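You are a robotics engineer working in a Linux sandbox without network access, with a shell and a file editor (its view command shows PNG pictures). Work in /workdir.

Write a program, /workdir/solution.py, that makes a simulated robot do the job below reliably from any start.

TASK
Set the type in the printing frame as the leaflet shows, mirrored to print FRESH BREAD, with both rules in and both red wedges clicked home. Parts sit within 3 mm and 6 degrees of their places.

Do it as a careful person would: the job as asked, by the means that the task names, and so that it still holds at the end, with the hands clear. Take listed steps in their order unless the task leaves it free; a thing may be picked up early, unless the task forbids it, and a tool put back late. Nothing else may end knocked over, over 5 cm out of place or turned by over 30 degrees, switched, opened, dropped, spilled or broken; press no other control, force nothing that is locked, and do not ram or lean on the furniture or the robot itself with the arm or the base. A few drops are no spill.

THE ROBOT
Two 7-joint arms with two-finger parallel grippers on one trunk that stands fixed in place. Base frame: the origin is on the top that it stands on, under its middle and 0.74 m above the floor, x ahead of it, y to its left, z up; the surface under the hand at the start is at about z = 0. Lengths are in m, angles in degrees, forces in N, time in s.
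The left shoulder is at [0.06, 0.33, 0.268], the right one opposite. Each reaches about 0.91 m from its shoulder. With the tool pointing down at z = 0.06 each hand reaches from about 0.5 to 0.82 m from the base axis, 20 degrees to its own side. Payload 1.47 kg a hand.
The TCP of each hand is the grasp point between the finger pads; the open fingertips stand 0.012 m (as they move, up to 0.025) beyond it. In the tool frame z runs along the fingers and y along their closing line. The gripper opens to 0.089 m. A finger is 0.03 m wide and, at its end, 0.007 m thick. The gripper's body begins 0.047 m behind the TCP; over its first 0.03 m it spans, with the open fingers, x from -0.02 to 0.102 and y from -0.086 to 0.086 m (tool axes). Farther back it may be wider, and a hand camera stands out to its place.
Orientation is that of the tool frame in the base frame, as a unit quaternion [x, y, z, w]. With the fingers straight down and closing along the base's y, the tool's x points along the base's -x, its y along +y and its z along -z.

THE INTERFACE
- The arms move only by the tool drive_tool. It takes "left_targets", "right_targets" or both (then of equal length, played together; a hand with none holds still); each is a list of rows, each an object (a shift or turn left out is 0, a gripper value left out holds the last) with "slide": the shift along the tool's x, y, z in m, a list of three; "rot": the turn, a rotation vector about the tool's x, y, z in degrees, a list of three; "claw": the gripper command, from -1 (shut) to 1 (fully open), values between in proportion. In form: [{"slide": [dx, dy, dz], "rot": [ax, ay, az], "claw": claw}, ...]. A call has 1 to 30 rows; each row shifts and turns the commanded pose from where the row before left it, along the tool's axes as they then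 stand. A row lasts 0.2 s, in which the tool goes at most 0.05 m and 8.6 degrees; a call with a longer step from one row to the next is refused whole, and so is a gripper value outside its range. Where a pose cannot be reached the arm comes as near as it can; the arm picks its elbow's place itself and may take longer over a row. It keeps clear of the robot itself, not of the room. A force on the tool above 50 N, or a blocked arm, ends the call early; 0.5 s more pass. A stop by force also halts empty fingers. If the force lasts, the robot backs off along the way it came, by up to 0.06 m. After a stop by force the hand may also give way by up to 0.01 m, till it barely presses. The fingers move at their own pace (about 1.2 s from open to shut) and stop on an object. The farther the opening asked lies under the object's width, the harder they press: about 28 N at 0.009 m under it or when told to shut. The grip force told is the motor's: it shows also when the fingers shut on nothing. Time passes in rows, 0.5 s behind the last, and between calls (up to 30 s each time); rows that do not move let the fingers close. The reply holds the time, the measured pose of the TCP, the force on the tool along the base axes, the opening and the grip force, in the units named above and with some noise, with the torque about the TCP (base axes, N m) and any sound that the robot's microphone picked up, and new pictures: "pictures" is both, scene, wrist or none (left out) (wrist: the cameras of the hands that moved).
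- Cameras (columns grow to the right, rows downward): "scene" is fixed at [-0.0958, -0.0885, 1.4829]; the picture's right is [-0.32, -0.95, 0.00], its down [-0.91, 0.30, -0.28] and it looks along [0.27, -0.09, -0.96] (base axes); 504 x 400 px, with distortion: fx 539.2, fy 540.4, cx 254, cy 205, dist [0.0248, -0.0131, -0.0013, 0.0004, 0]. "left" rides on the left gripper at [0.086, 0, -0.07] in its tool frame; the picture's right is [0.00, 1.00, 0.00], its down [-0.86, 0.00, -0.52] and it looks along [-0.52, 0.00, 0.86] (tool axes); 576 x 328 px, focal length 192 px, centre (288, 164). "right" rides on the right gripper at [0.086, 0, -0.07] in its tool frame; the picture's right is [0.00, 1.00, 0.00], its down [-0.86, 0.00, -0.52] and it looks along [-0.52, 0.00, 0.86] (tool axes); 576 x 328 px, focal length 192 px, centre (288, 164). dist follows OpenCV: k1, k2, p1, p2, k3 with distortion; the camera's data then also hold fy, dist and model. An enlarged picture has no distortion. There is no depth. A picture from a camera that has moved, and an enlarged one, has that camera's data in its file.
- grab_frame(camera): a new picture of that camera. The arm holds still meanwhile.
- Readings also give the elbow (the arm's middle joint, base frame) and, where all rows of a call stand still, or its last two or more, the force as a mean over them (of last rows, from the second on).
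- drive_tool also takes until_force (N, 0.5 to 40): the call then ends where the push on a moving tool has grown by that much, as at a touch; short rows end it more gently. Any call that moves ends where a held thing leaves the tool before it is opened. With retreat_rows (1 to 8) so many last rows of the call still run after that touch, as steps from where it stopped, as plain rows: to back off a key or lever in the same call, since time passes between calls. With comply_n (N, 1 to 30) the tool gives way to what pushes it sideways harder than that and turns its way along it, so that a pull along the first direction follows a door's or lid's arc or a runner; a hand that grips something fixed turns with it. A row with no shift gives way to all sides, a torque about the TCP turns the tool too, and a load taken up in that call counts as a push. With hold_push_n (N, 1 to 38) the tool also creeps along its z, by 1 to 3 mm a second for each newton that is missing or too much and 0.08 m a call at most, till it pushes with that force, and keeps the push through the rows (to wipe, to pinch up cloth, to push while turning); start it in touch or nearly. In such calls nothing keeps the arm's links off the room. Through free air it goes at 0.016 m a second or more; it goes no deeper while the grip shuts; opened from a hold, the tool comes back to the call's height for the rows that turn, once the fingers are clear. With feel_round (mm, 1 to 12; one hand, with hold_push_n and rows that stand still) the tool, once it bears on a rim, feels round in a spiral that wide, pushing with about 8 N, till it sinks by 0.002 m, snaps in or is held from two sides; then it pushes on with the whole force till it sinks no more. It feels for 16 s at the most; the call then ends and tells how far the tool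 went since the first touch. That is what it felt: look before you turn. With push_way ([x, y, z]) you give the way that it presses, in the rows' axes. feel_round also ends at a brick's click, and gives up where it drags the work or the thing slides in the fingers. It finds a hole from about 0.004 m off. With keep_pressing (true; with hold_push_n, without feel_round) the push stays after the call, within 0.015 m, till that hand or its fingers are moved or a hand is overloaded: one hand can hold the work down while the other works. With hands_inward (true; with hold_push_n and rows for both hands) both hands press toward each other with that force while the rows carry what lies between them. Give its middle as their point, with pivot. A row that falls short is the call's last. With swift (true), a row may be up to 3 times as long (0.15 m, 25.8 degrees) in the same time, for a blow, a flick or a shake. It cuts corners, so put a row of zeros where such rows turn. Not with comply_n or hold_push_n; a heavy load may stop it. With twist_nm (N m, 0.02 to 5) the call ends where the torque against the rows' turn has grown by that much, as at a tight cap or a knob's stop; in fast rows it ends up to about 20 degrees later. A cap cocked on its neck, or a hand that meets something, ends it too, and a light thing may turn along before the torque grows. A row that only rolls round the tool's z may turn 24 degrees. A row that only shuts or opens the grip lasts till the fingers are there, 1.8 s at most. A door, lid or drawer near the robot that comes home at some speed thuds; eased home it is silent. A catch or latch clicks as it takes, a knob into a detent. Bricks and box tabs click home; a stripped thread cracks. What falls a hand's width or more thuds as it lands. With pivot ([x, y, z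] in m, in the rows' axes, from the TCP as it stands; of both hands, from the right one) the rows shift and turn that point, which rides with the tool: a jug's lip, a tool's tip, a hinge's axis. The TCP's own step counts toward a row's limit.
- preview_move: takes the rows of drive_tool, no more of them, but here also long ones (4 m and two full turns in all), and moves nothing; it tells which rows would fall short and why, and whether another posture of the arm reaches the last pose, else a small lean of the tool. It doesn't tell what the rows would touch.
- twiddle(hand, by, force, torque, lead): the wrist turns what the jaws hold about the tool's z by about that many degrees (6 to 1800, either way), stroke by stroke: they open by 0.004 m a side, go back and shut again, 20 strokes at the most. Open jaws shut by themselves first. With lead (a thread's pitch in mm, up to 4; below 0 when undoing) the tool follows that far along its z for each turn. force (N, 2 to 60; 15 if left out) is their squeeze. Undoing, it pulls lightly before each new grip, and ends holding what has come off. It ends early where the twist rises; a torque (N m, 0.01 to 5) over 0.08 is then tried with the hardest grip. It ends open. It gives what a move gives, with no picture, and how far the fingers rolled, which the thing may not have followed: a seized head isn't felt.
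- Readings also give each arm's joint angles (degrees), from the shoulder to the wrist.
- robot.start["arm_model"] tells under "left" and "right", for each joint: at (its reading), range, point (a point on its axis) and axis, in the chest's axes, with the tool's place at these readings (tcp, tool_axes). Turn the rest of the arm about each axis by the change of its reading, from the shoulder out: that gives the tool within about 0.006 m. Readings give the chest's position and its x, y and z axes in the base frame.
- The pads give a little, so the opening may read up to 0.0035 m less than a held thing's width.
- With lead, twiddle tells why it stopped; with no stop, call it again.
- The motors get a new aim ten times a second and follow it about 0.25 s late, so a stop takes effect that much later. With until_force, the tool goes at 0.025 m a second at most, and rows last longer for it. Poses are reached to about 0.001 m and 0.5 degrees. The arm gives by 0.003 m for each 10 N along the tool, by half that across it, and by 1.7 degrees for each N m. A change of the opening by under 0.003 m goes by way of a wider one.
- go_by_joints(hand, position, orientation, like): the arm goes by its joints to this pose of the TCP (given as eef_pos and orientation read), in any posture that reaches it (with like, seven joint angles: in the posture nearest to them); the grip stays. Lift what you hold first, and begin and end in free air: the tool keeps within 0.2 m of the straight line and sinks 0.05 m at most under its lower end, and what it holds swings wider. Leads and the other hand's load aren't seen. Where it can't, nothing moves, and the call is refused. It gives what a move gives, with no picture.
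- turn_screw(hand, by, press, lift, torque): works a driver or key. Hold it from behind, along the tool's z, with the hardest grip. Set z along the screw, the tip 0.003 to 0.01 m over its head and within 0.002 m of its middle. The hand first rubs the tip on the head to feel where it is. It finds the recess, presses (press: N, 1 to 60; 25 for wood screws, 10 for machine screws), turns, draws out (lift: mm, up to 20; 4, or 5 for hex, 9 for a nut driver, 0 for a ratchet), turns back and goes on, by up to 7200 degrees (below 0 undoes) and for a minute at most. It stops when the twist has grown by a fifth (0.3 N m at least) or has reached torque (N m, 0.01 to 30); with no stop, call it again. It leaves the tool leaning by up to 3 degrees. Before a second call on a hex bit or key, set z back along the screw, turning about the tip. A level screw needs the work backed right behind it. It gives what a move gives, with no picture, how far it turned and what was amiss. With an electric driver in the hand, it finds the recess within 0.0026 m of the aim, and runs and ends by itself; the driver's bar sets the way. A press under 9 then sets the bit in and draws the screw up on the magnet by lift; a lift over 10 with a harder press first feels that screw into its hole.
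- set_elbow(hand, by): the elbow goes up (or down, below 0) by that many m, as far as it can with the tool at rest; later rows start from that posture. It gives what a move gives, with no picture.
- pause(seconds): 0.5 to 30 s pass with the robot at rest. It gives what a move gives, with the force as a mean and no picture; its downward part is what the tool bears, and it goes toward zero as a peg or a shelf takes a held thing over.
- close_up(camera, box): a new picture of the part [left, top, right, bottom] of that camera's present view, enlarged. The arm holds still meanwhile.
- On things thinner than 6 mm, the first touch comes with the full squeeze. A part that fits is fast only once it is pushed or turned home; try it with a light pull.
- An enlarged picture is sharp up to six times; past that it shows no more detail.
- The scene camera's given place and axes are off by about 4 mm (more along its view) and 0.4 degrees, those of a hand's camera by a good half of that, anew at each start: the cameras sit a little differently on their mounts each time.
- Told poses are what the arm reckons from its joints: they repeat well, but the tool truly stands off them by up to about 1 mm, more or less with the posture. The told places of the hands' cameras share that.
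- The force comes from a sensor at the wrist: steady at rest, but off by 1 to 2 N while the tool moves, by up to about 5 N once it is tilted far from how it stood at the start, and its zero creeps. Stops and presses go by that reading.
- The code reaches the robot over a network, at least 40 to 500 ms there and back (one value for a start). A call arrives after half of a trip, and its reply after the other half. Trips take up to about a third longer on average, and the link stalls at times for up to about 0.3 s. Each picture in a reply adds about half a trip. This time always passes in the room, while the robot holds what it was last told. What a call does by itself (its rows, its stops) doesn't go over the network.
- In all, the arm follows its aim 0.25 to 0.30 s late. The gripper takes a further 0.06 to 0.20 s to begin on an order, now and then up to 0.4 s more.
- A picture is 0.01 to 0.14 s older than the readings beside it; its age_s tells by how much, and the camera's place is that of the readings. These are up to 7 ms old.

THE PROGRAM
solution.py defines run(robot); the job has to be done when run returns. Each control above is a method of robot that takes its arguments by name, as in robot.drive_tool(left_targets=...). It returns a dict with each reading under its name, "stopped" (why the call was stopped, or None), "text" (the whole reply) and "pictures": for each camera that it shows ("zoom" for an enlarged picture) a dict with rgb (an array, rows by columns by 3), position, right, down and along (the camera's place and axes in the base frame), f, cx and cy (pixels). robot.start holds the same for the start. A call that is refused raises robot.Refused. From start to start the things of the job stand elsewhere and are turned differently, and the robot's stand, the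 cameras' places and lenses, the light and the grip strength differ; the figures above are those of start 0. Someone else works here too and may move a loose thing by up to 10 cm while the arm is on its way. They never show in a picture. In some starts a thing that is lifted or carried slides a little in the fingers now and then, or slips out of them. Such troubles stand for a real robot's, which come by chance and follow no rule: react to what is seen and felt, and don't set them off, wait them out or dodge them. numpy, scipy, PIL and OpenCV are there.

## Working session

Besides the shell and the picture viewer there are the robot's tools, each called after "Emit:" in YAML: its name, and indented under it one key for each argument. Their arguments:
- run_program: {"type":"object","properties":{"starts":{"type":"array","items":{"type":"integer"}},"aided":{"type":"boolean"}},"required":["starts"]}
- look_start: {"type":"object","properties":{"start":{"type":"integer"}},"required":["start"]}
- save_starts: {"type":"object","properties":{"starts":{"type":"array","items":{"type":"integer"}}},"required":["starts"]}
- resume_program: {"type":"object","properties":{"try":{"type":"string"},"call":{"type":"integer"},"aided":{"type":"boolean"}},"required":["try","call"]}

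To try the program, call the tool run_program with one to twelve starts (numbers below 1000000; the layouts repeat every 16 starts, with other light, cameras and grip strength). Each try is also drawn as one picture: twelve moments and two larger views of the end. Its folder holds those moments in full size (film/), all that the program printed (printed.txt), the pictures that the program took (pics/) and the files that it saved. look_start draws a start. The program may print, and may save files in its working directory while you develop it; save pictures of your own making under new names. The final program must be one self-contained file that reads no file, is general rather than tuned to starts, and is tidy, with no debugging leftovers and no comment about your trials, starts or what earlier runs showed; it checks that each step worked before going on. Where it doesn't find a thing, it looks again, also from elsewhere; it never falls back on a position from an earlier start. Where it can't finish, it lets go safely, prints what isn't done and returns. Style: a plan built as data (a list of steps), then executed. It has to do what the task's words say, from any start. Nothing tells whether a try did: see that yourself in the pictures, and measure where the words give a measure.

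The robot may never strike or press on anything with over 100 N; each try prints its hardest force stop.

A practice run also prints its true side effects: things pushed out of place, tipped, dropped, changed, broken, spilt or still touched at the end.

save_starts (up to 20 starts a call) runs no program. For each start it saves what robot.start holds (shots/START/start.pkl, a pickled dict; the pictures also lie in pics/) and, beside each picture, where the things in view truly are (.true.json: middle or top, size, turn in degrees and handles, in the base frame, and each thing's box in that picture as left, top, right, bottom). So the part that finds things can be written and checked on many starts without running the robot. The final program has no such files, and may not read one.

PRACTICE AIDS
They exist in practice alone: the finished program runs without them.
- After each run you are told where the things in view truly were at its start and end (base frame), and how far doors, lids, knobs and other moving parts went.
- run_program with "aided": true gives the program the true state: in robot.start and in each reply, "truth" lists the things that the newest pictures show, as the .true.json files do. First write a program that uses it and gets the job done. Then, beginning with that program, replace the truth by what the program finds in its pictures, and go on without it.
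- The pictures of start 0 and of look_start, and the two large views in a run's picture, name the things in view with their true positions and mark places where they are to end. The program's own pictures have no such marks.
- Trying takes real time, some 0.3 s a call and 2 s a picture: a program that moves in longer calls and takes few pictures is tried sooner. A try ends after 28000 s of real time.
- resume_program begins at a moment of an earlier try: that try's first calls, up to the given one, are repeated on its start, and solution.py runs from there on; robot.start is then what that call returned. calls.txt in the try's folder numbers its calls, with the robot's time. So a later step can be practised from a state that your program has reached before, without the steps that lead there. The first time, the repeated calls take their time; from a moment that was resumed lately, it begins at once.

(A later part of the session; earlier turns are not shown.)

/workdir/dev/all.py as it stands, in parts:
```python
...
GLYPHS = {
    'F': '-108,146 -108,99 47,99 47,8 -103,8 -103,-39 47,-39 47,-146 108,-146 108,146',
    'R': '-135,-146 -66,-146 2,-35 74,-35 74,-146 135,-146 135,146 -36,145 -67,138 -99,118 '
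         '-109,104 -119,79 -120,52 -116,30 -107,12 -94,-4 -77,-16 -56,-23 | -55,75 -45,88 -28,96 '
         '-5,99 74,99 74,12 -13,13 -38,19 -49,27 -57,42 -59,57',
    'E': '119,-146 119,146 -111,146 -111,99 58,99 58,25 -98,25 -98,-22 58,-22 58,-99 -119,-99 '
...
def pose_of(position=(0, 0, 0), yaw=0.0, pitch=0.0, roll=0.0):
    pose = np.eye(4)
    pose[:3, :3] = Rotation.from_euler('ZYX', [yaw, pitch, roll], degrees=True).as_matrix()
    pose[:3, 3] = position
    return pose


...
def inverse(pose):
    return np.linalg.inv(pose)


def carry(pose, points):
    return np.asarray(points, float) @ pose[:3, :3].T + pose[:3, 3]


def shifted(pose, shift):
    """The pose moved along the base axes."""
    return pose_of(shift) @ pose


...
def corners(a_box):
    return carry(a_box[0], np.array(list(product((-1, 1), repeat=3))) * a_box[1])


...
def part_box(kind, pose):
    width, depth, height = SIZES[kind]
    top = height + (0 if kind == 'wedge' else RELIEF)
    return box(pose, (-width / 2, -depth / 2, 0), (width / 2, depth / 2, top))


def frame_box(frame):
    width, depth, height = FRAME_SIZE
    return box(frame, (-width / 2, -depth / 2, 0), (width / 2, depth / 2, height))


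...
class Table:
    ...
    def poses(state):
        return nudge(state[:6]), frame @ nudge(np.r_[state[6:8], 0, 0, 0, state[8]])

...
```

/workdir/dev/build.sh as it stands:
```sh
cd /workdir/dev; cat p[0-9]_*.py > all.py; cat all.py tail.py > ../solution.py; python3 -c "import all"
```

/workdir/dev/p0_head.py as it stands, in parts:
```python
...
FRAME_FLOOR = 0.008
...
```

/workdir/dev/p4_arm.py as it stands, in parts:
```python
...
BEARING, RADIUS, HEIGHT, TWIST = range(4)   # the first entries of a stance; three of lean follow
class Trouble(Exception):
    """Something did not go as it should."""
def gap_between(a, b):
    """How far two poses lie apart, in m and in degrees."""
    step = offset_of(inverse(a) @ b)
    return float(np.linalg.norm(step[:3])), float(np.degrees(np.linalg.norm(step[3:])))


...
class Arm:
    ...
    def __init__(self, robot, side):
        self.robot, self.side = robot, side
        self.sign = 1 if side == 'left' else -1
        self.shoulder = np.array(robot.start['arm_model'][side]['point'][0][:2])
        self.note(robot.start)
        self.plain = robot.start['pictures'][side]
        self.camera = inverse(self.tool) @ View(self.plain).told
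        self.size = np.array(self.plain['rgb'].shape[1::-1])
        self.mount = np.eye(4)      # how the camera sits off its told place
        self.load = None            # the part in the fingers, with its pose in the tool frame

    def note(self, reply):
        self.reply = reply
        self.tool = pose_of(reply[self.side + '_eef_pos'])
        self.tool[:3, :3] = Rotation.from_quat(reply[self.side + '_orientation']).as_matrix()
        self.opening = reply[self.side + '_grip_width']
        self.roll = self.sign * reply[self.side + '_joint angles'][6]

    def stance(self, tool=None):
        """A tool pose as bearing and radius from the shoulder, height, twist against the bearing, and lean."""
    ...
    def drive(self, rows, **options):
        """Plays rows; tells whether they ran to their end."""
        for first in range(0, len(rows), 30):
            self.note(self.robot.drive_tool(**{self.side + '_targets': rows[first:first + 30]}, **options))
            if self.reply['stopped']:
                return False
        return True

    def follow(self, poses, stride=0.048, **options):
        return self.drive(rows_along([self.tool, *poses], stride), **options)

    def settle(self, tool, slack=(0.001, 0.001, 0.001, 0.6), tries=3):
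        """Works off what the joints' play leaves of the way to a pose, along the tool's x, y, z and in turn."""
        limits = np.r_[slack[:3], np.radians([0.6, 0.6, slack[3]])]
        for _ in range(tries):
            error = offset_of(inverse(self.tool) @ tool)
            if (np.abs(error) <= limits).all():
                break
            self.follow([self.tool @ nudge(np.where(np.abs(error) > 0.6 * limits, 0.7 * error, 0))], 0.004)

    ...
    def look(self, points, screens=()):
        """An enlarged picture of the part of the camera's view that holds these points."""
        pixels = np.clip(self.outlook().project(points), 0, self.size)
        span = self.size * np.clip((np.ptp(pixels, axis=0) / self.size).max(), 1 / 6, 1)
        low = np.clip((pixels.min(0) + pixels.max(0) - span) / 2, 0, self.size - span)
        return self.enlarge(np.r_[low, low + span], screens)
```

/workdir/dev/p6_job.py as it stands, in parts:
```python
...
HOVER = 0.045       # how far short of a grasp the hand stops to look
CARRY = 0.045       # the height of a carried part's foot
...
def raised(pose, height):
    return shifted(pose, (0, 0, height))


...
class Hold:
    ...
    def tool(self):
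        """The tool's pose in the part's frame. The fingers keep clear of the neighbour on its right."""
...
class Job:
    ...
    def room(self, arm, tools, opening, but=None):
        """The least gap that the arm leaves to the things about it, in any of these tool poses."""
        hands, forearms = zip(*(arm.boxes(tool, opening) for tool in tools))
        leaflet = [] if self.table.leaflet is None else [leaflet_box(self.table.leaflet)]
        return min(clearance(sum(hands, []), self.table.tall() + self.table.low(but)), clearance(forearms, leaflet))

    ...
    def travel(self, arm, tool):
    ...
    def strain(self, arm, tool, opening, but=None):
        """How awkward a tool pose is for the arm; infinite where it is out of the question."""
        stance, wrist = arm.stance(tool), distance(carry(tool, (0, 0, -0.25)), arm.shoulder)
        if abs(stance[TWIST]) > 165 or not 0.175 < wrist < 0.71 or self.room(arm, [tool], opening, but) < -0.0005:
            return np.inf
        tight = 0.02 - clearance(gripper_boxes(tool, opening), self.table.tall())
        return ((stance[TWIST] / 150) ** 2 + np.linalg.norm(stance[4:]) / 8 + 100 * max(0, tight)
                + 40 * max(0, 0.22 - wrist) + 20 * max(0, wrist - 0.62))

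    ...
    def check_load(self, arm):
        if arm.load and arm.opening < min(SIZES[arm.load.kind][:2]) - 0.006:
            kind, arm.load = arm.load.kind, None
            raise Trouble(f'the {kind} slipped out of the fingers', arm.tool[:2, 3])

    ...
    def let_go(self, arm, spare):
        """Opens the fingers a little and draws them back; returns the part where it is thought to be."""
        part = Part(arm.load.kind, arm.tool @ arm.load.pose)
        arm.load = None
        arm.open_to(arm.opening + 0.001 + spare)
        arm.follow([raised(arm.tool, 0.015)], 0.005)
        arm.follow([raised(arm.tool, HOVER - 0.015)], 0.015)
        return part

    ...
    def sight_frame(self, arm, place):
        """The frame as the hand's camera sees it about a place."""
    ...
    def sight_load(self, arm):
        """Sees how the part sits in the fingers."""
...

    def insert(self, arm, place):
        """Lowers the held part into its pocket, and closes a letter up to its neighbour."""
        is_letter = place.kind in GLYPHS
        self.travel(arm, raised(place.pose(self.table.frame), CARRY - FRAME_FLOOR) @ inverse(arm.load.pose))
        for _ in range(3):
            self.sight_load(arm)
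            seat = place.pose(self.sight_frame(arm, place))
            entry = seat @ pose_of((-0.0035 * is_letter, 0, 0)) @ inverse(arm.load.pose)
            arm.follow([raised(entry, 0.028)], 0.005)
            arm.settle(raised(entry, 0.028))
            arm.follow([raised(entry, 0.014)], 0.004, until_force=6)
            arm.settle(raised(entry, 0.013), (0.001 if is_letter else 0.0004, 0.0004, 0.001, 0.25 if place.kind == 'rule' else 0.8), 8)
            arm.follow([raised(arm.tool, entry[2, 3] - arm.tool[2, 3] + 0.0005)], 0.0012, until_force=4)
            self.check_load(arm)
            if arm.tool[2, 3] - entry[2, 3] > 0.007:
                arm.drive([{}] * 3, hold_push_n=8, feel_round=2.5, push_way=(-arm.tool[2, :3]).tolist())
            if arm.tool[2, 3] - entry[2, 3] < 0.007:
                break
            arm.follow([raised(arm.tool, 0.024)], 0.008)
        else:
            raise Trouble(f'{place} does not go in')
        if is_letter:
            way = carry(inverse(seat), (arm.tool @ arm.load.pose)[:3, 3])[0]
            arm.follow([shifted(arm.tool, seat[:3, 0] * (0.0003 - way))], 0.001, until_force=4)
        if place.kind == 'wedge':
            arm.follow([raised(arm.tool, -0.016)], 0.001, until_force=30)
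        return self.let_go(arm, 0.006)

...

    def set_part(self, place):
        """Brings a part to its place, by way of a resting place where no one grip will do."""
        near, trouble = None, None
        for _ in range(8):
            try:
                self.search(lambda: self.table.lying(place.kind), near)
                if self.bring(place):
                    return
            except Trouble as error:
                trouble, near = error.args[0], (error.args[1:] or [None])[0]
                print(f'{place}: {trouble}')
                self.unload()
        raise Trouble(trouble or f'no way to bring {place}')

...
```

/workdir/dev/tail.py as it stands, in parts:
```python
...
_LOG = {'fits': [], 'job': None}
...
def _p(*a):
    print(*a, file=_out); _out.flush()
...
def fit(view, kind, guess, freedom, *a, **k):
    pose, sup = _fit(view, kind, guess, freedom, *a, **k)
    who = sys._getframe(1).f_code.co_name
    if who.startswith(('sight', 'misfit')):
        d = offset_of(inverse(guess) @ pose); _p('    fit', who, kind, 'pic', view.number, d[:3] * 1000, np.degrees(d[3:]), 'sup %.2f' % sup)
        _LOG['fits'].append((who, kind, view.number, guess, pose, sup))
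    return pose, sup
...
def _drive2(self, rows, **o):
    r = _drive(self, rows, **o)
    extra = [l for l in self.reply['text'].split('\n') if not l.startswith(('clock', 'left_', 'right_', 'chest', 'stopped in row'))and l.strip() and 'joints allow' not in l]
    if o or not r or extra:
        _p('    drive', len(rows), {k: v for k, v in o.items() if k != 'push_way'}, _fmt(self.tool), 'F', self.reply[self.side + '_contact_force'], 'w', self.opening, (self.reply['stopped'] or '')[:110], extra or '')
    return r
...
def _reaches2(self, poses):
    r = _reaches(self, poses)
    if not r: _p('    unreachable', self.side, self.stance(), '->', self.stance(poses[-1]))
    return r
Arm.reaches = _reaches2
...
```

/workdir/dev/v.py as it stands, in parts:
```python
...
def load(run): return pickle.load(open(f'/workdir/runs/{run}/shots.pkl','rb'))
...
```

```bash
cd /workdir/dev && cat > ed.py <<'E'
def sub(f,a,b):
    s=open(f).read(); assert s.count(a)==1,(f,a,s.count(a)); open(f,'w').write(s.replace(a,b))
def between(f,a,b,new):
    s=open(f).read(); i=s.index(a); j=s.index(b,i) if b else len(s); open(f,'w').write(s[:i]+new+s[j:])
E
python3 - <<'E'
from ed import *
sub('p4_arm.py',"""        self.note(robot.start)
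""","""        self.clicked = False        # whether a click was heard since this was last cleared
        self.note(robot.start)
""")
sub('p4_arm.py',"""        self.roll = self.sign""","""        self.clicked |= any(line.startswith('heard') and ('snap' in line or 'click' in line)
                            for line in reply.get('text', '').splitlines())
        self.roll = self.sign""")
sub('p6_job.py',"""                + 40 * max(0, 0.22 - wrist) + 20 * max(0, wrist - 0.62))""","""                + 40 * max(0, 0.22 - wrist) + 20 * max(0, wrist - 0.62) + max(0, across - 68) / 4)""")
sub('p6_job.py',"""        if abs(stance[TWIST]) > 165 or not 0.175 < wrist < 0.71 or self.room(arm, [tool], opening, but) < -0.0005:
""","""        across = -arm.sign * stance[BEARING]
        if (abs(stance[TWIST]) > 165 or not 0.175 < wrist < 0.71 or (across > 76 and wrist > 0.42)
                or self.room(arm, [tool], opening, but) < -0.0005):
""")
between('p6_job.py',"    def insert(self","    def set_part(self",'''    def enter(self, arm, place):
        """Lowers the held part into the mouth of its pocket; returns the tool's pose with the part seated."""
        aside = pose_of((-0.0035 if place.kind in GLYPHS else 0.0, 0, 0))
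        slack, force = ((0.0004, 0.0004, 0.001, 0.25), 4) if place.kind == 'rule' else ((0.001, 0.0005, 0.001, 0.8), 8)
        for _ in range(3):
            self.sight_load(arm)
            seat = place.pose(self.sight_frame(arm, place))
            entry = seat @ aside @ inverse(arm.load.pose)
            arm.follow([raised(entry, 0.028)], 0.005)
            arm.settle(raised(entry, 0.028))
            arm.follow([raised(entry, 0.015)], 0.004, until_force=6)
            arm.settle(raised(entry, 0.014), slack, 6)
            arm.follow([raised(arm.tool, entry[2, 3] + 0.003 - arm.tool[2, 3])], 0.0012, until_force=force)
            self.check_load(arm)
            if arm.tool[2, 3] - entry[2, 3] > 0.007:
                arm.drive([{}] * 3, hold_push_n=8, feel_round=2.5, push_way=(-arm.tool[2, :3]).tolist())
                self.check_load(arm)
            if arm.tool[2, 3] - entry[2, 3] < 0.007:
                return seat
            arm.rise(0.024)
        raise Trouble(f'{place} does not go in')

    def press_home(self, arm):
        """Presses a wedge down until it clicks; where no click is heard, tries it with a light pull."""
        for force in (20, 35):
            if not arm.clicked:
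                arm.follow([raised(arm.tool, -0.02)], 0.001, until_force=force)
        if not arm.clicked and arm.follow([raised(arm.tool, 0.007)], 0.001, until_force=5):
            arm.rise(0.03)
            raise Trouble('the wedge does not click home')

    def insert(self, arm, place):
        """Sets the held part in its pocket: a letter next to its neighbour, a wedge clicked home."""
        self.travel(arm, raised(place.pose(self.table.frame), CARRY - FRAME_FLOOR) @ inverse(arm.load.pose))
        arm.clicked = False
        seat = self.enter(arm, place)
        if place.kind in GLYPHS:
            x, _, z = carry(inverse(seat), (arm.tool @ arm.load.pose)[:3, 3])
            arm.follow([raised(arm.tool, 0.003 - z)] if z < 0.0015 else [], 0.002)
            arm.follow([shifted(arm.tool, seat[:3, 0] * (0.0003 - x))], 0.001, until_force=5)
        if not arm.clicked:
            arm.follow([raised(arm.tool, -0.008)], 0.0012, until_force=4)
        if place.kind == 'wedge':
            self.press_home(arm)
        return self.let_go(arm, 0.006)

    def misfit(self, arm, place, guess):
        """Looks at a part in the frame; returns its pose and what is wrong with it, if anything."""
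        frame = self.sight_frame(arm, place)
        others = [part.box for other, part in self.table.set.items() if other != place] + [frame_box(frame)]
        middle, half = part_box(place.kind, guess)
        view = arm.look(corners((middle, half + 0.006)))
        pose, support = max((fit(view, place.kind, guess @ pose_of((x, 0, 0)), (0.003, 0.002, 0.002, 2, 2, 3),
                                 others=others) for x in (0, -0.003, 0.003)), key=lambda result: result[1])
        off, turn = gap_between(place.pose(frame), pose)
        wrong = 'is not to be seen' if support < 0.4 else 'sits badly' if off > 0.002 or turn > 4 else None
        return pose, wrong

''')
sub('p4_arm.py',"""    def settle(self""","""    def rise(self, height):
        self.follow([shifted(self.tool, (0, 0, height))], 0.008)

    def settle(self""")
sub('p6_job.py',"""        arm.follow([raised(arm.tool, 0.015)], 0.005)
        arm.follow([raised(arm.tool, HOVER - 0.015)], 0.015)
""","""        arm.rise(HOVER)
""")
sub('tail.py',"""    if not r: _p('    unreachable', self.side, self.stance(), '->', self.stance(poses[-1]))
""","""    key = (self.side, tuple(self.stance(poses[-1]).round(1)))
    if not r and key != _LOG.get('last'): _p('    unreachable', self.side, self.stance()[:4], '->', self.stance(poses[-1]))
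    _LOG['last'] = key
""")
sub('tail.py',"""(self.reply['stopped'] or '')[:110]""","""(self.reply['stopped'] or '').replace('stopped in ', '').replace('the force on the tool changed by as much as was asked', 'TOUCH').split('; the comm')[0][:110]""")
sub('tail.py',"""    if who.startswith(('sight', 'misfit')):""","""    if who == '<genexpr>': who = sys._getframe(2).f_code.co_name
    if who.startswith(('sight', 'misfit')):""")
E
sh build.sh
```

```text
(no output)
```

Emit:
run_program:
  starts: [0,1,2,3,4,5,6,8]

```text
start 0: the program ran to its end; ended at 600 s after 487 calls; force stops 0; side effects: none; picture: runs/013_start0/film.png
truly, at the start (base frame, m): letter f block middle [0.442, -0.507, 0.016], turned -84.0 degrees; letter r block middle [0.434, -0.594, 0.016], turned -112.0 degrees; letter e block middle [0.183, -0.511, 0.012], turned 30.0 degrees; letter s block middle [0.381, -0.049, 0.012], turned -71.0 degrees; letter h block middle [0.401, -0.713, 0.012], turned 143.0 degrees; letter b block middle [0.235, -0.379, 0.012], turned 166.0 degrees; letter r block middle [0.459, -0.452, 0.016], turned 77.0 degrees; letter e block middle [0.562, 0.123, 0.012], turned -136.0 degrees; letter a block middle [0.338, 0.131, 0.016], turned -49.0 degrees; letter d block middle [0.115, 0.099, 0.012], turned -110.0 degrees; line rule middle [0.187, -0.081, 0.012], turned 37.0 degrees; line rule middle [0.409, -0.343, 0.012], turned 25.0 degrees; locking wedge middle [0.117, -0.517, 0.011], turned 129.0 degrees; locking wedge middle [0.423, 0.158, 0.015], turned 42.0 degrees; letter k block middle [0.355, 0.053, 0.016], turned -88.0 degrees; type tray middle [0.355, 0.125, 0.006], turned -90.0 degrees
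truly, at the end (base frame, m): letter f block middle [0.338, -0.269, 0.02], turned -90.0 degrees; letter r block middle [0.283, -0.24, 0.02], turned -90.0 degrees; letter e block middle [0.283, -0.21, 0.02], turned -90.0 degrees; letter s block middle [0.338, -0.18, 0.02], turned -90.0 degrees; letter h block middle [0.337, -0.149, 0.02], turned -90.0 degrees; letter b block middle [0.283, -0.271, 0.02], turned -90.0 degrees; letter r block middle [0.337, -0.24, 0.02], turned -90.0 degrees; letter e block middle [0.337, -0.209, 0.02], turned -90.0 degrees; letter a block middle [0.284, -0.179, 0.02], turned -90.0 degrees; letter d block middle [0.284, -0.146, 0.02], turned -90.0 degrees; line rule middle [0.381, -0.206, 0.02], turned 90.0 degrees; line rule middle [0.241, -0.205, 0.02], turned 90.0 degrees; locking wedge middle [0.283, -0.119, 0.019], turned -90.0 degrees; locking wedge middle [0.337, -0.124, 0.019], turned 90.0 degrees; type tray middle [0.355, -0.525, 0.006], turned -90.0 degrees; letter p block middle [0.355, -0.453, 0.016], turned -173.0 degrees
FRESH BREAD is set and locked.

start 1: the program ran to its end; ended at 2503 s after 6667 calls; force stops 0; side effects: none; picture: runs/013_start1/film.png
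truly, at the start (base frame, m): letter f block middle [0.282, -0.174, 0.016], turned 6.0 degrees; letter r block middle [0.388, -0.096, 0.016], turned -56.0 degrees; letter s block middle [0.236, 0.473, 0.016], turned 41.0 degrees; letter h block middle [0.064, -0.082, 0.012], turned 158.0 degrees; letter b block middle [0.324, -0.38, 0.012], turned -49.0 degrees; letter r block middle [0.339, -0.266, 0.016], turned -22.0 degrees; letter e block middle [0.112, 0.452, 0.012], turned -14.0 degrees; letter a block middle [0.386, 0.421, 0.016], turned 59.0 degrees; letter d block middle [0.401, 0.562, 0.016], turned -56.0 degrees; line rule middle [0.395, 0.144, 0.012], turned -104.0 degrees; line rule middle [0.38, 0.01, 0.012], turned 3.0 degrees; locking wedge middle [0.515, -0.059, 0.011], turned 72.0 degrees; locking wedge middle [0.397, 0.514, 0.015], turned -88.0 degrees; letter p block middle [0.305, -0.103, 0.016], turned -173.0 degrees; letter k block middle [0.32, 0.42, 0.016], turned -84.0 degrees; type tray middle [0.305, -0.175, 0.006], turned -90.0 degrees
truly, at the end (base frame, m): letter f block middle [0.287, 0.081, 0.02], turned -90.0 degrees; letter r block middle [0.287, 0.11, 0.02], turned -90.0 degrees; letter e block middle [0.287, 0.141, 0.02], turned -90.0 degrees; letter s block middle [0.288, 0.17, 0.02], turned -90.0 degrees; letter h block middle [0.287, 0.202, 0.02], turned -89.0 degrees; letter b block middle [0.232, 0.079, 0.02], turned -90.0 degrees; letter r block middle [0.232, 0.11, 0.02], turned -90.0 degrees; letter e block middle [0.112, 0.452, 0.012], turned -14.0 degrees; letter a block middle [0.386, 0.421, 0.016], turned 59.0 degrees; letter d block middle [0.401, 0.562, 0.016], turned -56.0 degrees; line rule middle [0.395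, 0.144, 0.012], turned -104.0 degrees; line rule middle [0.38, 0.01, 0.012], turned 3.0 degrees; locking wedge middle [0.515, -0.059, 0.011], turned 72.0 degrees; locking wedge middle [0.397, 0.514, 0.015], turned -88.0 degrees; letter p block middle [0.305, -0.103, 0.016], turned -173.0 degrees; type tray middle [0.305, -0.175, 0.006], turned -90.0 degrees
the E in the near row: the E is out of reach
the E in the near row: the E is out of reach
the E in the near row: the E is out of reach
the E in the near row: the E is out of reach
the E in the near row: the E is out of reach
the E in the near row: the E is out of reach
the E in the near row: the E is out of reach
the E in the near row: the E is out of reach
Cannot set the E in the near row: the E is out of reach.
Not done: set the E in the near row; set the A in the near row; set the D in the near row; set the wedge in the far row; set the wedge in the near row; set the rule in the far slot; set the rule in the near slot; take the hands away.

start 2: the program ran to its end; ended at 613 s after 503 calls; force stops 0; side effects: none; picture: runs/013_start2/film.png
truly, at the start (base frame, m): letter f block middle [0.442, -0.614, 0.016], turned -6.0 degrees; letter r block middle [0.295, -0.358, 0.012], turned 142.0 degrees; letter e block middle [0.446, -0.327, 0.012], turned 170.0 degrees; letter s block middle [0.133, -0.006, 0.012], turned 89.0 degrees; letter h block middle [0.521, -0.441, 0.012], turned 164.0 degrees; letter b block middle [0.306, -0.543, 0.016], turned -49.0 degrees; letter r block middle [0.516, -0.567, 0.015], turned -44.0 degrees; letter e block middle [0.291, 0.175, 0.016], turned 92.0 degrees; letter a block middle [0.29, 0.073, 0.016], turned -3.0 degrees; letter d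 block middle [0.191, 0.152, 0.016], turned 128.0 degrees; line rule middle [0.416, -0.034, 0.012], turned 2.0 degrees; line rule middle [0.475, -0.199, 0.012], turned -121.0 degrees; locking wedge middle [0.236, -0.365, 0.011], turned -87.0 degrees; locking wedge middle [0.079, 0.091, 0.011], turned 21.0 degrees; leaflet middle [0.663, -0.221, 0.133], turned -91.0 degrees; letter k block middle [0.225, 0.064, 0.016], turned -94.0 degrees
truly, at the end (base frame, m): letter f block middle [0.337, -0.269, 0.02], turned -90.0 degrees; letter r block middle [0.337, -0.24, 0.02], turned -90.0 degrees; letter e block middle [0.338, -0.209, 0.02], turned -90.0 degrees; letter s block middle [0.337, -0.18, 0.02], turned -90.0 degrees; letter h block middle [0.338, -0.15, 0.02], turned -90.0 degrees; letter b block middle [0.283, -0.271, 0.02], turned -90.0 degrees; letter r block middle [0.283, -0.24, 0.02], turned -90.0 degrees; letter e block middle [0.283, -0.21, 0.02], turned -90.0 degrees; letter a block middle [0.284, -0.178, 0.02], turned -90.0 degrees; letter d block middle [0.283, -0.146, 0.02], turned -90.0 degrees; line rule middle [0.24, -0.205, 0.02], turned 90.0 degrees; line rule middle [0.38, -0.205, 0.02], turned -90.0 degrees; locking wedge middle [0.337, -0.124, 0.019], turned 90.0 degrees; locking wedge middle [0.283, -0.119, 0.019], turned 90.0 degrees; type tray middle [0.355, -0.525, 0.006], turned -90.0 degrees; letter p block middle [0.355, -0.453, 0.016], turned -173.0 degrees
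FRESH BREAD is set and locked.

start 3: the program ran to its end; ended at 671 s after 554 calls; force stops 0; side effects: none; picture: runs/013_start3/film.png
truly, at the start (base frame, m): letter f block middle [0.313, 0.028, 0.012], turned -178.0 degrees; letter r block middle [0.39, -0.133, 0.016], turned 114.0 degrees; letter e block middle [0.418, 0.078, 0.012], turned 51.0 degrees; letter s block middle [0.464, 0.236, 0.012], turned 179.0 degrees; letter h block middle [0.097, -0.118, 0.012], turned -134.0 degrees; letter b block middle [0.47, -0.303, 0.012], turned -153.0 degrees; letter r block middle [0.265, -0.169, 0.016], turned -169.0 degrees; letter e block middle [0.434, 0.585, 0.016], turned 111.0 degrees; letter a block middle [0.238, 0.508, 0.016], turned -105.0 degrees; letter d block middle [0.272, 0.364, 0.012], turned -7.0 degrees; line rule middle [0.405, 0.339, 0.012], turned 153.0 degrees; line rule middle [0.142, 0.083, 0.012], turned 77.0 degrees; locking wedge middle [0.202, -0.279, 0.011], turned -74.0 degrees; locking wedge middle [0.182, 0.206, 0.011], turned -56.0 degrees; letter p block middle [0.355, -0.053, 0.016], turned -173.0 degrees; letter k block middle [0.342, 0.461, 0.016], turned -87.0 degrees
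truly, at the end (base frame, m): letter f block middle [0.337, 0.131, 0.02], turned -90.0 degrees; letter r block middle [0.282, 0.16, 0.02], turned -90.0 degrees; letter e block middle [0.283, 0.19, 0.02], turned -90.0 degrees; letter s block middle [0.337, 0.22, 0.02], turned -90.0 degrees; letter h block middle [0.337, 0.25, 0.02], turned -90.0 degrees; letter b block middle [0.283, 0.129, 0.02], turned -90.0 degrees; letter r block middle [0.338, 0.16, 0.02], turned -90.0 degrees; letter e block middle [0.336, 0.191, 0.02], turned -90.0 degrees; letter a block middle [0.283, 0.221, 0.02], turned -90.0 degrees; letter d block middle [0.283, 0.253, 0.02], turned -90.0 degrees; line rule middle [0.38, 0.193, 0.02], turned 90.0 degrees; line rule middle [0.24, 0.194, 0.02], turned 90.0 degrees; locking wedge middle [0.283, 0.28, 0.019], turned -91.0 degrees; locking wedge middle [0.337, 0.276, 0.019], turned -90.0 degrees; letter o block middle [0.261, 0.604, 0.016], turned -89.0 degrees; type tray middle [0.34, 0.533, 0.006], turned -89.0 degrees
the wedge in the far row: the wedge lies otherwise than it did
FRESH BREAD is set and locked.

start 4: the program ran to its end; ended at 1017 s after 737 calls; force stops 0; side effects: none; picture: runs/013_start4/film.png
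truly, at the start (base frame, m): letter f block middle [0.307, -0.39, 0.016], turned 120.0 degrees; letter r block middle [0.381, -0.402, 0.016], turned 153.0 degrees; letter e block middle [0.125, -0.193, 0.012], turned -3.0 degrees; letter s block middle [0.154, 0.071, 0.012], turned 35.0 degrees; letter h block middle [0.351, -0.162, 0.012], turned -19.0 degrees; letter b block middle [0.331, -0.505, 0.012], turned 150.0 degrees; letter r block middle [0.422, -0.32, 0.016], turned 114.0 degrees; letter e block middle [0.305, 0.351, 0.016], turned 107.0 degrees; letter a block middle [0.371, 0.343, 0.016], turned -173.0 degrees; letter d block middle [0.482, 0.075, 0.012], turned -161.0 degrees; line rule middle [0.46, -0.066, 0.012], turned -73.0 degrees; line rule middle [0.11, -0.088, 0.012], turned -21.0 degrees; locking wedge middle [0.519, -0.262, 0.011], turned -168.0 degrees; locking wedge middle [0.134, 0.131, 0.011], turned -171.0 degrees; leaflet middle [0.64, -0.007, 0.133], turned -87.0 degrees; letter p block middle [0.355, -0.253, 0.016], turned -173.0 degrees
truly, at the end (base frame, m): letter f block middle [0.337, -0.069, 0.02], turned -90.0 degrees; letter r block middle [0.283, -0.04, 0.02], turned -90.0 degrees; letter e block middle [0.284, -0.01, 0.02], turned -90.0 degrees; letter s block middle [0.338, 0.02, 0.02], turned -90.0 degrees; letter h block middle [0.337, 0.05, 0.02], turned -90.0 degrees; letter b block middle [0.283, -0.071, 0.02], turned -90.0 degrees; letter r block middle [0.338, -0.04, 0.02], turned -90.0 degrees; letter e block middle [0.337, -0.01, 0.02], turned -90.0 degrees; letter a block middle [0.283, 0.021, 0.02], turned -90.0 degrees; letter d block middle [0.283, 0.054, 0.02], turned -90.0 degrees; line rule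 middle [0.241, -0.006, 0.02], turned 90.0 degrees; line rule middle [0.38, -0.006, 0.02], turned 90.0 degrees; locking wedge middle [0.283, 0.08, 0.019], turned -89.0 degrees; locking wedge middle [0.337, 0.076, 0.019], turned -90.0 degrees; type tray middle [0.264, 0.328, 0.006], turned -85.0 degrees; type tray middle [0.355, -0.325, 0.006], turned -90.0 degrees
the F in the far row: the F is no longer where it was
the wedge in the near row: the wedge lies otherwise than it did
the rule in the far slot: the rule does not sit in the fingers as it should
the rule in the far slot: the rule is no longer where it was
the rule in the near slot: it sits badly
the rule in the near slot: the rule does not sit in the fingers as it should
FRESH BREAD is set and locked.

start 5: the program ran to its end; ended at 787 s after 631 calls; force stops 0; side effects: none; picture: runs/013_start5/film.png
truly, at the start (base frame, m): letter f block middle [0.106, -0.122, 0.012], turned 137.0 degrees; letter r block middle [0.048, -0.479, 0.012], turned -2.0 degrees; letter e block middle [0.418, -0.113, 0.012], turned -41.0 degrees; letter s block middle [0.456, 0.19, 0.012], turned -4.0 degrees; letter h block middle [0.341, -0.372, 0.016], turned -140.0 degrees; letter b block middle [0.239, -0.368, 0.016], turned 32.0 degrees; letter r block middle [0.225, -0.456, 0.016], turned 125.0 degrees; letter e block middle [0.242, 0.245, 0.016], turned -107.0 degrees; letter a block middle [0.077, 0.121, 0.012], turned -111.0 degrees; letter d block middle [0.431, -0.016, 0.012], turned 17.0 degrees; line rule middle [0.204, 0.114, 0.012], turned -11.0 degrees; line rule middle [0.294, -0.213, 0.012], turned 3.0 degrees; locking wedge middle [0.259, -0.306, 0.015], turned 119.0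 degrees; locking wedge middle [0.014, 0.209, 0.011], turned -152.0 degrees; leaflet middle [0.6, -0.126, 0.133], turned -93.0 degrees; type tray middle [0.313, -0.362, 0.006], turned -88.0 degrees
truly, at the end (base frame, m): letter f block middle [0.287, -0.119, 0.02], turned -90.0 degrees; letter r block middle [0.233, -0.09, 0.02], turned -90.0 degrees; letter e block middle [0.287, -0.059, 0.02], turned -90.0 degrees; letter s block middle [0.287, -0.03, 0.02], turned -90.0 degrees; letter h block middle [0.288, 0.001, 0.02], turned -90.0 degrees; letter b block middle [0.233, -0.121, 0.02], turned -90.0 degrees; letter r block middle [0.288, -0.09, 0.02], turned -90.0 degrees; letter e block middle [0.233, -0.06, 0.02], turned -90.0 degrees; letter a block middle [0.233, -0.029, 0.02], turned -90.0 degrees; letter d block middle [0.292, 0.12, 0.023], turned -179.0 degrees; line rule middle [0.208, 0.134, 0.006], turned -6.0 degrees; line rule middle [0.294, -0.213, 0.012], turned 3.0 degrees; locking wedge middle [0.287, 0.026, 0.019], turned -90.0 degrees; locking wedge middle [0.316, 0.119, 0.01], turned 1.0 degrees; letter k block middle [0.312, 0.229, 0.016], turned -92.0 degrees; type tray middle [0.316, 0.3, 0.006], turned -94.0 degrees
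the wedge in the near row: the wedge slipped out of the fingers
the wedge in the near row: the wedge does not sit in the fingers as it should
the wedge in the near row: the wedge does not click home
the wedge in the near row: the wedge does not click home
the wedge in the near row: it sits badly
the wedge in the near row: the wedge lies otherwise than it did
the wedge in the near row: the wedge does not sit in the fingers as it should
the wedge in the near row: the wedge does not click home
Cannot set the wedge in the near row: the wedge does not click home.
Not done: set the wedge in the near row; set the rule in the far slot; set the rule in the near slot; take the hands away.

start 6: the program ran to its end; ended at 988 s after 618 calls; force stops 0; side effects: none; picture: runs/013_start6/film.png
truly, at the start (base frame, m): letter f block middle [0.223, -0.198, 0.012], turned 35.0 degrees; letter r block middle [0.314, -0.56, 0.012], turned 38.0 degrees; letter e block middle [0.522, -0.384, 0.015], turned -103.0 degrees; letter s block middle [0.535, 0.253, 0.012], turned -42.0 degrees; letter b block middle [0.499, -0.172, 0.012], turned 72.0 degrees; letter r block middle [0.299, -0.434, 0.016], turned 128.0 degrees; letter e block middle [0.399, 0.302, 0.016], turned 164.0 degrees; letter a block middle [0.326, 0.398, 0.016], turned 43.0 degrees; letter d block middle [0.22, 0.257, 0.016], turned -34.0 degrees; line rule middle [0.439, 0.121, 0.012], turned -174.0 degrees; line rule middle [0.117, -0.043, 0.012], turned 125.0 degrees; locking wedge middle [0.449, -0.42, 0.015], turned 76.0 degrees; locking wedge middle [0.427, 0.045, 0.011], turned -180.0 degrees; type tray middle [0.355, -0.375, 0.006], turned -90.0 degrees; letter p block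 middle [0.355, -0.303, 0.016], turned -173.0 degrees; leaflet middle [0.665, -0.039, 0.133], turned -89.0 degrees
truly, at the end (base frame, m): letter f block middle [0.337, -0.119, 0.02], turned -90.0 degrees; letter r block middle [0.283, -0.09, 0.02], turned -90.0 degrees; letter e block middle [0.283, -0.06, 0.02], turned -90.0 degrees; letter s block middle [0.337, -0.029, 0.02], turned -90.0 degrees; letter h block middle [0.337, 0.001, 0.02], turned -90.0 degrees; letter b block middle [0.283, -0.121, 0.02], turned -90.0 degrees; letter r block middle [0.336, -0.089, 0.02], turned -90.0 degrees; letter e block middle [0.338, -0.058, 0.02], turned -90.0 degrees; letter a block middle [0.283, -0.029, 0.02], turned -90.0 degrees; letter d block middle [0.283, 0.003, 0.02], turned -90.0 degrees; line rule middle [0.24, -0.055, 0.02], turned -90.0 degrees; line rule middle [0.38, -0.057, 0.02], turned 90.0 degrees; locking wedge middle [0.337, 0.026, 0.019], turned 90.0 degrees; locking wedge middle [0.283, 0.03, 0.019], turned 90.0 degrees; letter o block middle [0.216, 0.368, 0.016], turned -78.0 degrees; type tray middle [0.355, -0.375, 0.006], turned -90.0 degrees
the rule in the far slot: it sits badly
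the rule in the far slot: the rule is no longer where it was
the rule in the far slot: the rule does not sit in the fingers as it should
FRESH BREAD is set and locked.

start 8: the program ran to its end; ended at 612 s after 563 calls; force stops 0; side effects: none; picture: runs/013_start8/film.png
truly, at the start (base frame, m): letter f block middle [0.409, -0.292, 0.016], turned -177.0 degrees; letter r block middle [0.378, -0.502, 0.012], turned -10.0 degrees; letter e block middle [0.133, -0.04, 0.012], turned -122.0 degrees; letter s block middle [0.462, 0.024, 0.012], turned -98.0 degrees; letter h block middle [0.237, -0.331, 0.016], turned -92.0 degrees; letter b block middle [0.471, -0.081, 0.012], turned -40.0 degrees; letter r block middle [0.427, -0.392, 0.016], turned 130.0 degrees; letter e block middle [0.205, 0.496, 0.012], turned -115.0 degrees; letter a block middle [0.392, 0.157, 0.012], turned -30.0 degrees; letter d block middle [0.443, 0.395, 0.016], turned 161.0 degrees; line rule middle [0.131, 0.069, 0.012], turned 33.0 degrees; line rule middle [0.322, -0.159, 0.012], turned 0.0 degrees; locking wedge middle [0.311, -0.4, 0.015], turned 14.0 degrees; locking wedge middle [0.472, 0.157, 0.011], turned -116.0 degrees; leaflet middle [0.639, -0.041, 0.133], turned -94.0 degrees; letter p block middle [0.336, -0.242, 0.016], turned -176.0 degrees
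truly, at the end (base frame, m): letter f block middle [0.337, -0.069, 0.02], turned -90.0 degrees; letter r block middle [0.283, -0.04, 0.02], turned -90.0 degrees; letter e block middle [0.283, -0.01, 0.02], turned -90.0 degrees; letter s block middle [0.337, 0.02, 0.02], turned -90.0 degrees; letter h block middle [0.338, 0.051, 0.02], turned -90.0 degrees; letter b block middle [0.283, -0.071, 0.02], turned -90.0 degrees; letter r block middle [0.337, -0.039, 0.02], turned -90.0 degrees; letter e block middle [0.338, -0.009, 0.02], turned -90.0 degrees; letter a block middle [0.283, 0.021, 0.02], turned -90.0 degrees; letter d block middle [0.283, 0.054, 0.02], turned -90.0 degrees; line rule middle [0.381, -0.007, 0.02], turned -90.0 degrees; line rule middle [0.24, -0.006, 0.02], turned 90.0 degrees; locking wedge middle [0.337, 0.076, 0.019], turned 90.0 degrees; locking wedge middle [0.283, 0.081, 0.019], turned 90.0 degrees; letter o block middle [0.277, 0.397, 0.016], turned -90.0 degrees; type tray middle [0.355, 0.325, 0.006], turned -90.0 degrees
the rule in the far slot: the fingers missed the rule
the rule in the far slot: the rule is no longer where it was
FRESH BREAD is set and locked.
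```

```bash
cd /workdir/runs/013_start5; grep -n "set_part" log.txt | cut -c1-80 | tail -6; awk '/set_part \(the D/{f=1} f' log.txt | grep -v "sight_frame\|search (fn, None\|settle\|'until_force': 6" | cut -c1-200 | head -120
```

```text
153:> set_part (the R in the near row) t=306 cpu=19
178:> set_part (the E in the near row) t=360 cpu=21
197:> set_part (the A in the near row) t=394 cpu=22
216:> set_part (the D in the near row) t=423 cpu=22
235:> set_part (the wedge in the far row) t=463 cpu=23
253:> set_part (the wedge in the near row) t=493 cpu=23
> set_part (the D in the near row) t=423 cpu=22
> pick (right, Part(D <0.4323 -0.0168 -0.0023 y16.8 t4.0>), Hold(kind='D', turn=0, pitch=0), <0.4323 -0.0168 -0.0023 y16.8 t4.0>) t=428 cpu=22
  < identify (right, type, [ 0.43 -0.02]) -> Part(D <0.4314 -0.0160 0.0004 y17.2 t0.5>)
> insert (right, the D in the near row) t=447 cpu=22
    fit sight_load D pic 127 [-0.42 -0.12 -0.94] [-0.41  0.35  0.33] sup 0.79
    drive 10 {'until_force': 8} <0.2332 0.0093 0.0490 y-90.4 t179.3> F [0.1, 0.5, 0.3] w 0.0359  
    drive 4 {'until_force': 5} <0.2332 0.0052 0.0487 y-90.4 t179.3> F [0.1, 0.2, -0.2] w 0.0359  
    drive 7 {'until_force': 4} <0.2331 0.0054 0.0460 y-90.4 t179.3> F [-0.1, -0.3, 1.0] w 0.0359 row 5 (right hand): TOUCH 
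  < insert  -> Part(D <0.2332 0.0044 0.0087 y-90.1 t0.2>)
    fit misfit D pic 130 [-0.09  0.18  0.15] [-0.4   0.54 -0.11] sup 1.00
    fit misfit D pic 130 [2.88 0.18 0.18] [-0.4   0.58 -0.11] sup 1.00
    fit misfit D pic 130 [-3.06  0.18  0.13] [-0.4   0.5  -0.11] sup 1.00
  < misfit (right, the D in the near row, <0.2332 0.0044 0.0087 y-90.1 t0.2>) -> (<0.2334 0.0044 0.0088 y-90.2 t0.5>, None)
> set_part (the wedge in the far row) t=463 cpu=23
> pick (right, Part(wedge <0.2596 -0.3080 0.0016 y119.6 t0.8>), Hold(kind='wedge', turn=0, pitch=0), <0.2596 -0.3080 0.0016 y119.6 t0.0>) t=463 cpu=23
  < identify (right, wedge, [ 0.26 -0.31]) -> Part(wedge <0.2587 -0.3061 0.0042 y119.1 t0.5>)
> insert (right, the wedge in the far row) t=478 cpu=23
    fit sight_load wedge pic 132 [ 0.31  0.19 -0.91] [0.21 2.2  0.13] sup 0.81
    drive 10 {'until_force': 8} <0.2875 0.0343 0.0499 y-89.8 t177.7> F [-0.1, 0.2, 0.3] w 0.0359  
    drive 7 {'until_force': 4} <0.2872 0.0341 0.0462 y-89.8 t177.9> F [-1.7, -1.3, -0.1] w 0.0359 row 5 (right hand): TOUCH ['heard: snap']
  < insert  -> Part(wedge <0.2872 0.0258 0.0075 y-89.7 t0.2>)
    fit misfit wedge pic 135 [-0.57  0.07  0.85] [ 0.09 -0.13 -0.05] sup 0.94
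    fit misfit wedge pic 135 [2.28 0.07 0.99] [ 0.09  0.1  -0.06] sup 0.94
    fit misfit wedge pic 135 [-3.43  0.07  0.72] [ 0.1  -0.36 -0.04] sup 0.94
  < misfit (right, the wedge in the far row, <0.2872 0.0258 0.0075 y-89.7 t0.2>) -> (<0.2873 0.0264 0.0083 y-89.8 t0.0>, None)
> set_part (the wedge in the near row) t=493 cpu=23
> pick (left, Part(wedge <0.0123 0.2076 -0.0003 y-150.9 t1.2>), Hold(kind='wedge', turn=0, pitch=-12), <0.0123 0.2076 -0.0003 y29.1 t0.0>) t=500 cpu=23
  < identify (left, wedge, [0.01 0.21]) -> Part(wedge <0.0142 0.2081 0.0002 y-151.9 t0.8>)
> insert (left, the wedge in the near row) t=514 cpu=24
    drive 45 {} <0.1340 0.0561 0.3196 y-155.9 t168.0> F [-0.1, 0.0, -0.1] w 0.0 row 2 (left hand): the held thing left the tool 
## the wedge in the near row: the wedge slipped out of the fingers
> unload () t=522 cpu=24
> search (fn, [0.13 0.06]) t=522 cpu=24
  < identify (left, wedge, [0.26 0.09]) -> Part(wedge <0.2700 0.0969 -0.0074 y-96.6 t10.0>)
  < identify (left, type, [0.26 0.11]) -> None
> pick (right, Part(wedge <0.2700 0.0969 -0.0074 y-96.6 t10.0>), Hold(kind='wedge', turn=0, pitch=0), <0.2700 0.0969 -0.0074 y-96.6 t10.0>) t=534 cpu=25
  < identify (right, wedge, [0.27 0.1 ]) -> Part(wedge <0.2659 0.0960 0.0006 y-95.1 t9.2>)
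> insert (right, the wedge in the near row) t=548 cpu=25
    fit sight_load wedge pic 142 [-0.2   0.57 -0.83] [0.25 3.62 0.1 ] sup 0.38
## the wedge in the near row: the wedge does not sit in the fingers as it should
> unload () t=550 cpu=25
> put_down (right, <0.3200 0.1200 0.0000 y-0.0 t0.0>) t=550 cpu=26
    drive 10 {'until_force': 4} <0.3141 0.1203 0.0397 y-0.2 t179.8> F [0.1, -0.5, 1.2] w 0.0359 row 10 (right hand): TOUCH 
> pick (left, Part(wedge <0.3206 0.1202 0.0016 y-0.2 t0.2>), Hold(kind='wedge', turn=180, pitch=0), <0.3206 0.1202 0.0016 y-0.2 t0.0>) t=570 cpu=26
  < identify (left, wedge, [0.32 0.12]) -> Part(wedge <0.3280 0.1198 -0.0013 y179.8 t8.5>)
> insert (left, the wedge in the near row) t=582 cpu=26
    fit sight_load wedge pic 144 [-0.63 -0.02 -0.4 ] [ 0.07 -2.75 -0.09] sup 0.78
    drive 10 {'until_force': 8} <0.2328 0.0338 0.0506 y89.8 t177.2> F [-0.4, -0.3, 0.8] w 0.0359  
    drive 7 {'until_force': 4} <0.2327 0.0332 0.0502 y89.8 t177.3> F [-0.3, -1.0, 0.6] w 0.0359 row 3 (left hand): TOUCH 
    drive 20 {'until_force': 20} <0.2326 0.0328 0.0449 y89.8 t177.4> F [0.0, -0.4, 0.0] w 0.0359 row 15 (left hand): TOUCH 
    drive 20 {'until_force': 35} <0.2328 0.0330 0.0446 y89.8 t177.3> F [-0.6, -2.9, 1.3] w 0.0359 row 15 (left hand): TOUCH 
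    drive 8 {'until_force': 5} <0.2328 0.0343 0.0509 y89.9 t176.8> F [-0.1, -0.6, 0.1] w 0.0359  
## the wedge in the near row: the wedge does not click home
> unload () t=604 cpu=26
> put_down (left, <0.3200 0.1200 0.0000 y-0.0 t0.0>) t=604 cpu=27
    drive 11 {'until_force': 4} <0.3165 0.1197 0.0366 y-179.7 t177.1> F [-0.3, -0.3, 0.9] w 0.0359 row 11 (left hand): TOUCH 
> pick (left, Part(wedge <0.3205 0.1196 -0.0022 y0.3 t0.2>), Hold(kind='wedge', turn=180, pitch=0), <0.3205 0.1196 -0.0022 y0.3 t0.0>) t=616 cpu=27
  < identify (left, wedge, [0.32 0.12]) -> Part(wedge <0.3221 0.1193 -0.0016 y-179.8 t7.9>)
> insert (left, the wedge in the near row) t=626 cpu=27
    fit sight_load wedge pic 147 [0.83 0.2  0.03] [-0.04 -3.28 -0.08] sup 1.00
    drive 10 {'until_force': 8} <0.2322 0.0337 0.0497 y89.8 t176.6> F [2.7, 0.3, 1.6] w 0.0359  
    drive 7 {'until_force': 4} <0.2324 0.0336 0.0493 y89.7 t176.6> F [1.0, -0.3, 0.6] w 0.0359 row 3 (left hand): TOUCH 
    drive 20 {'until_force': 20} <0.2324 0.0336 0.0448 y89.8 t176.7> F [0.4, 0.3, 1.0] w 0.0359 row 13 (left hand): TOUCH 
    drive 20 {'until_force': 35} <0.2323 0.0337 0.0444 y89.8 t176.9> F [0.5, 2.1, 2.5] w 0.0359 row 13 (left hand): TOUCH 
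    drive 7 {'until_force': 5} <0.2326 0.0339 0.0507 y89.9 t176.4> F [2.9, 0.3, -1.3] w 0.0359  
## the wedge in the near row: the wedge does not click home
> unload () t=645 cpu=27
> put_down (left, <0.3200 0.1200 0.0000 y-0.0 t0.0>) t=645 cpu=28
    drive 11 {'until_force': 4} <0.3154 0.1195 0.0366 y-179.7 t176.9> F [-0.3, 0.0, 0.8] w 0.0359 row 11 (left hand): TOUCH 
> pick (left, Part(wedge <0.3207 0.1197 -0.0018 y0.3 t0.2>), Hold(kind='wedge', turn=180, pitch=0), <0.3207 0.1197 -0.0018 y0.3 t0.0>) t=656 cpu=28
  < identify (left, wedge, [0.32 0.12]) -> Part(wedge <0.3216 0.1193 -0.0017 y-179.7 t8.2>)
> insert (left, the wedge in the near row) t=666 cpu=28
    fit sight_load wedge pic 150 [0.8  0.11 0.57] [-0.04 -2.84 -0.13] sup 0.94
    drive 10 {'until_force': 8} <0.2326 0.0343 0.0492 y90.2 t177.2> F [-0.2, -0.7, 0.5] w 0.0359  
    drive 7 {'until_force': 4} <0.2327 0.0342 0.0490 y90.2 t177.2> F [0.1, -1.0, 0.8] w 0.0359 row 3 (left hand): TOUCH 
    drive 20 {'until_force': 20} <0.2329 0.0341 0.0446 y90.1 t177.4> F [-0.3, -2.9, 0.8] w 0.0359 row 14 (left hand): TOUCH 
    drive 20 {'until_force': 35} <0.2328 0.0342 0.0444 y90.0 t177.6> F [-0.7, -3.1, 1.3] w 0.0359 row 14 (left hand): TOUCH 
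    drive 7 {'until_force': 5} <0.2327 0.0342 0.0458 y90.2 t177.5> F [0.1, -1.8, 0.1] w 0.0359 row 5 (left hand): TOUCH 
  < insert  -> Part(wedge <0.2329 0.0285 0.0080 y-90.0 t0.3>)
    fit misfit wedge pic 153 [ 1.29  0.52 -0.74] [ 0.03 -0.34  0.47] sup 1.00
    fit misfit wedge pic 153 [ 0.03  0.52 -0.88] [ 0.13 -0.49  0.44] sup 0.00
    fit misfit wedge pic 153 [-1.59  0.52 -0.63] [ 0.02 -0.6   0.48] sup 1.00
  < misfit (left, the wedge in the near row, <0.2329 0.0285 0.0080 y-90.0 t0.3>) -> (<0.2334 0.0272 0.0072 y-89.5 t0.7>, sits badly)
## the wedge in the near row: it sits badly
> unload () t=687 cpu=28
> search (fn, [0.23 0.03]) t=687 cpu=28
> pick (right, Part(wedge <0.2334 0.0272 0.0072 y-89.5 t0.7>), Hold(kind='wedge', turn=0, pitch=0), <0.2334 0.0272 0.0072 y-89.5 t0.0>) t=692 cpu=28
  < identify (right, wedge, [0.23 0.03]) -> Part(wedge <0.2353 0.0282 0.0072 y-85.7 t7.5>)
## the wedge in the near row: the wedge lies otherwise than it did
> unload () t=699 cpu=28
> pick (left, Part(wedge <0.2353 0.0282 0.0072 y-85.7 t7.5>), Hold(kind='wedge', turn=0, pitch=0), <0.2353 0.0282 0.0072 y94.3 t7.5>) t=704 cpu=29
  < identify (left, wedge, [0.24 0.03]) -> Part(wedge <0.2330 0.0274 0.0070 y-88.0 t2.5>)
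> insert (left, the wedge in the near row) t=718 cpu=29
    fit sight_load wedge pic 156 [ 0.78  0.16 -1.13] [0.04 1.72 0.02] sup 0.43
## the wedge in the near row: the wedge does not sit in the fingers as it should
> unload () t=723 cpu=29
> put_down (left, <0.3200 0.1200 0.0000 y-0.0 t0.0>) t=723 cpu=29
    drive 10 {'until_force': 4} <0.3142 0.1200 0.0484 y0.1 t179.7> F [-0.2, 0.2, -0.2] w 0.0359 row 6 (left hand): TOUCH 
> pick (left, Part(wedge <0.3207 0.1199 0.0103 y0.1 t0.3>), Hold(kind='wedge', turn=180, pitch=0), <0.3207 0.1199 0.0103 y0.1 t0.0>) t=738 cpu=29
  < identify (left, wedge, [0.32 0.12]) -> Part(wedge <0.3342 0.1187 -0.0000 y176.4 t10.9>)
> insert (left, the wedge in the near row) t=754 cpu=30
    fit sight_load wedge pic 158 [ 0.51 -0.34 -0.13] [-0.35 -3.87 -0.18] sup 0.61
    drive 10 {'until_force': 8} <0.2329 0.0326 0.0527 y90.1 t176.3> F [0.3, -1.1, 0.9] w 0.0359 row 10 (left hand): TOUCH 
    drive 7 {'until_force': 4} <0.2328 0.0331 0.0529 y90.1 t176.2> F [-0.2, -0.9, 1.0] w 0.0359 row 3 (left hand): TOUCH 
    drive 20 {'until_force': 20} <0.2331 0.0296 0.0448 y90.0 t176.6> F [-0.2, -0.6, 1.6] w 0.0359 row 17 (left hand): TOUCH 
    drive 21 {'until_force': 35} <0.2333 0.0286 0.0444 y89.8 t176.6> F [-0.2, 0.6, 1.7] w 0.0359 row 12 (left hand): TOUCH 
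    drive 8 {'until_force': 5} <0.2335 0.0300 0.0517 y89.8 t176.6> F [0.1, -0.2, -0.3] w 0.0359  
## the wedge in the near row: the wedge does not click home
> unload () t=776 cpu=30
> put_down (left, <0.3200 0.1200 0.0000 y-0.0 t0.0>) t=776 cpu=30
    drive 11 {'until_force': 4} <0.3156 0.1199 0.0367 y-179.9 t176.1> F [-0.3, 0.1, 1.0] w 0.0359 row 11 (left hand): TOUCH 
## Cannot set the wedge in the near row: the wedge does not click home.
## Not done: set the wedge in the near row; set the rule in the far slot; set the rule in the near slot; take the hands away.
```

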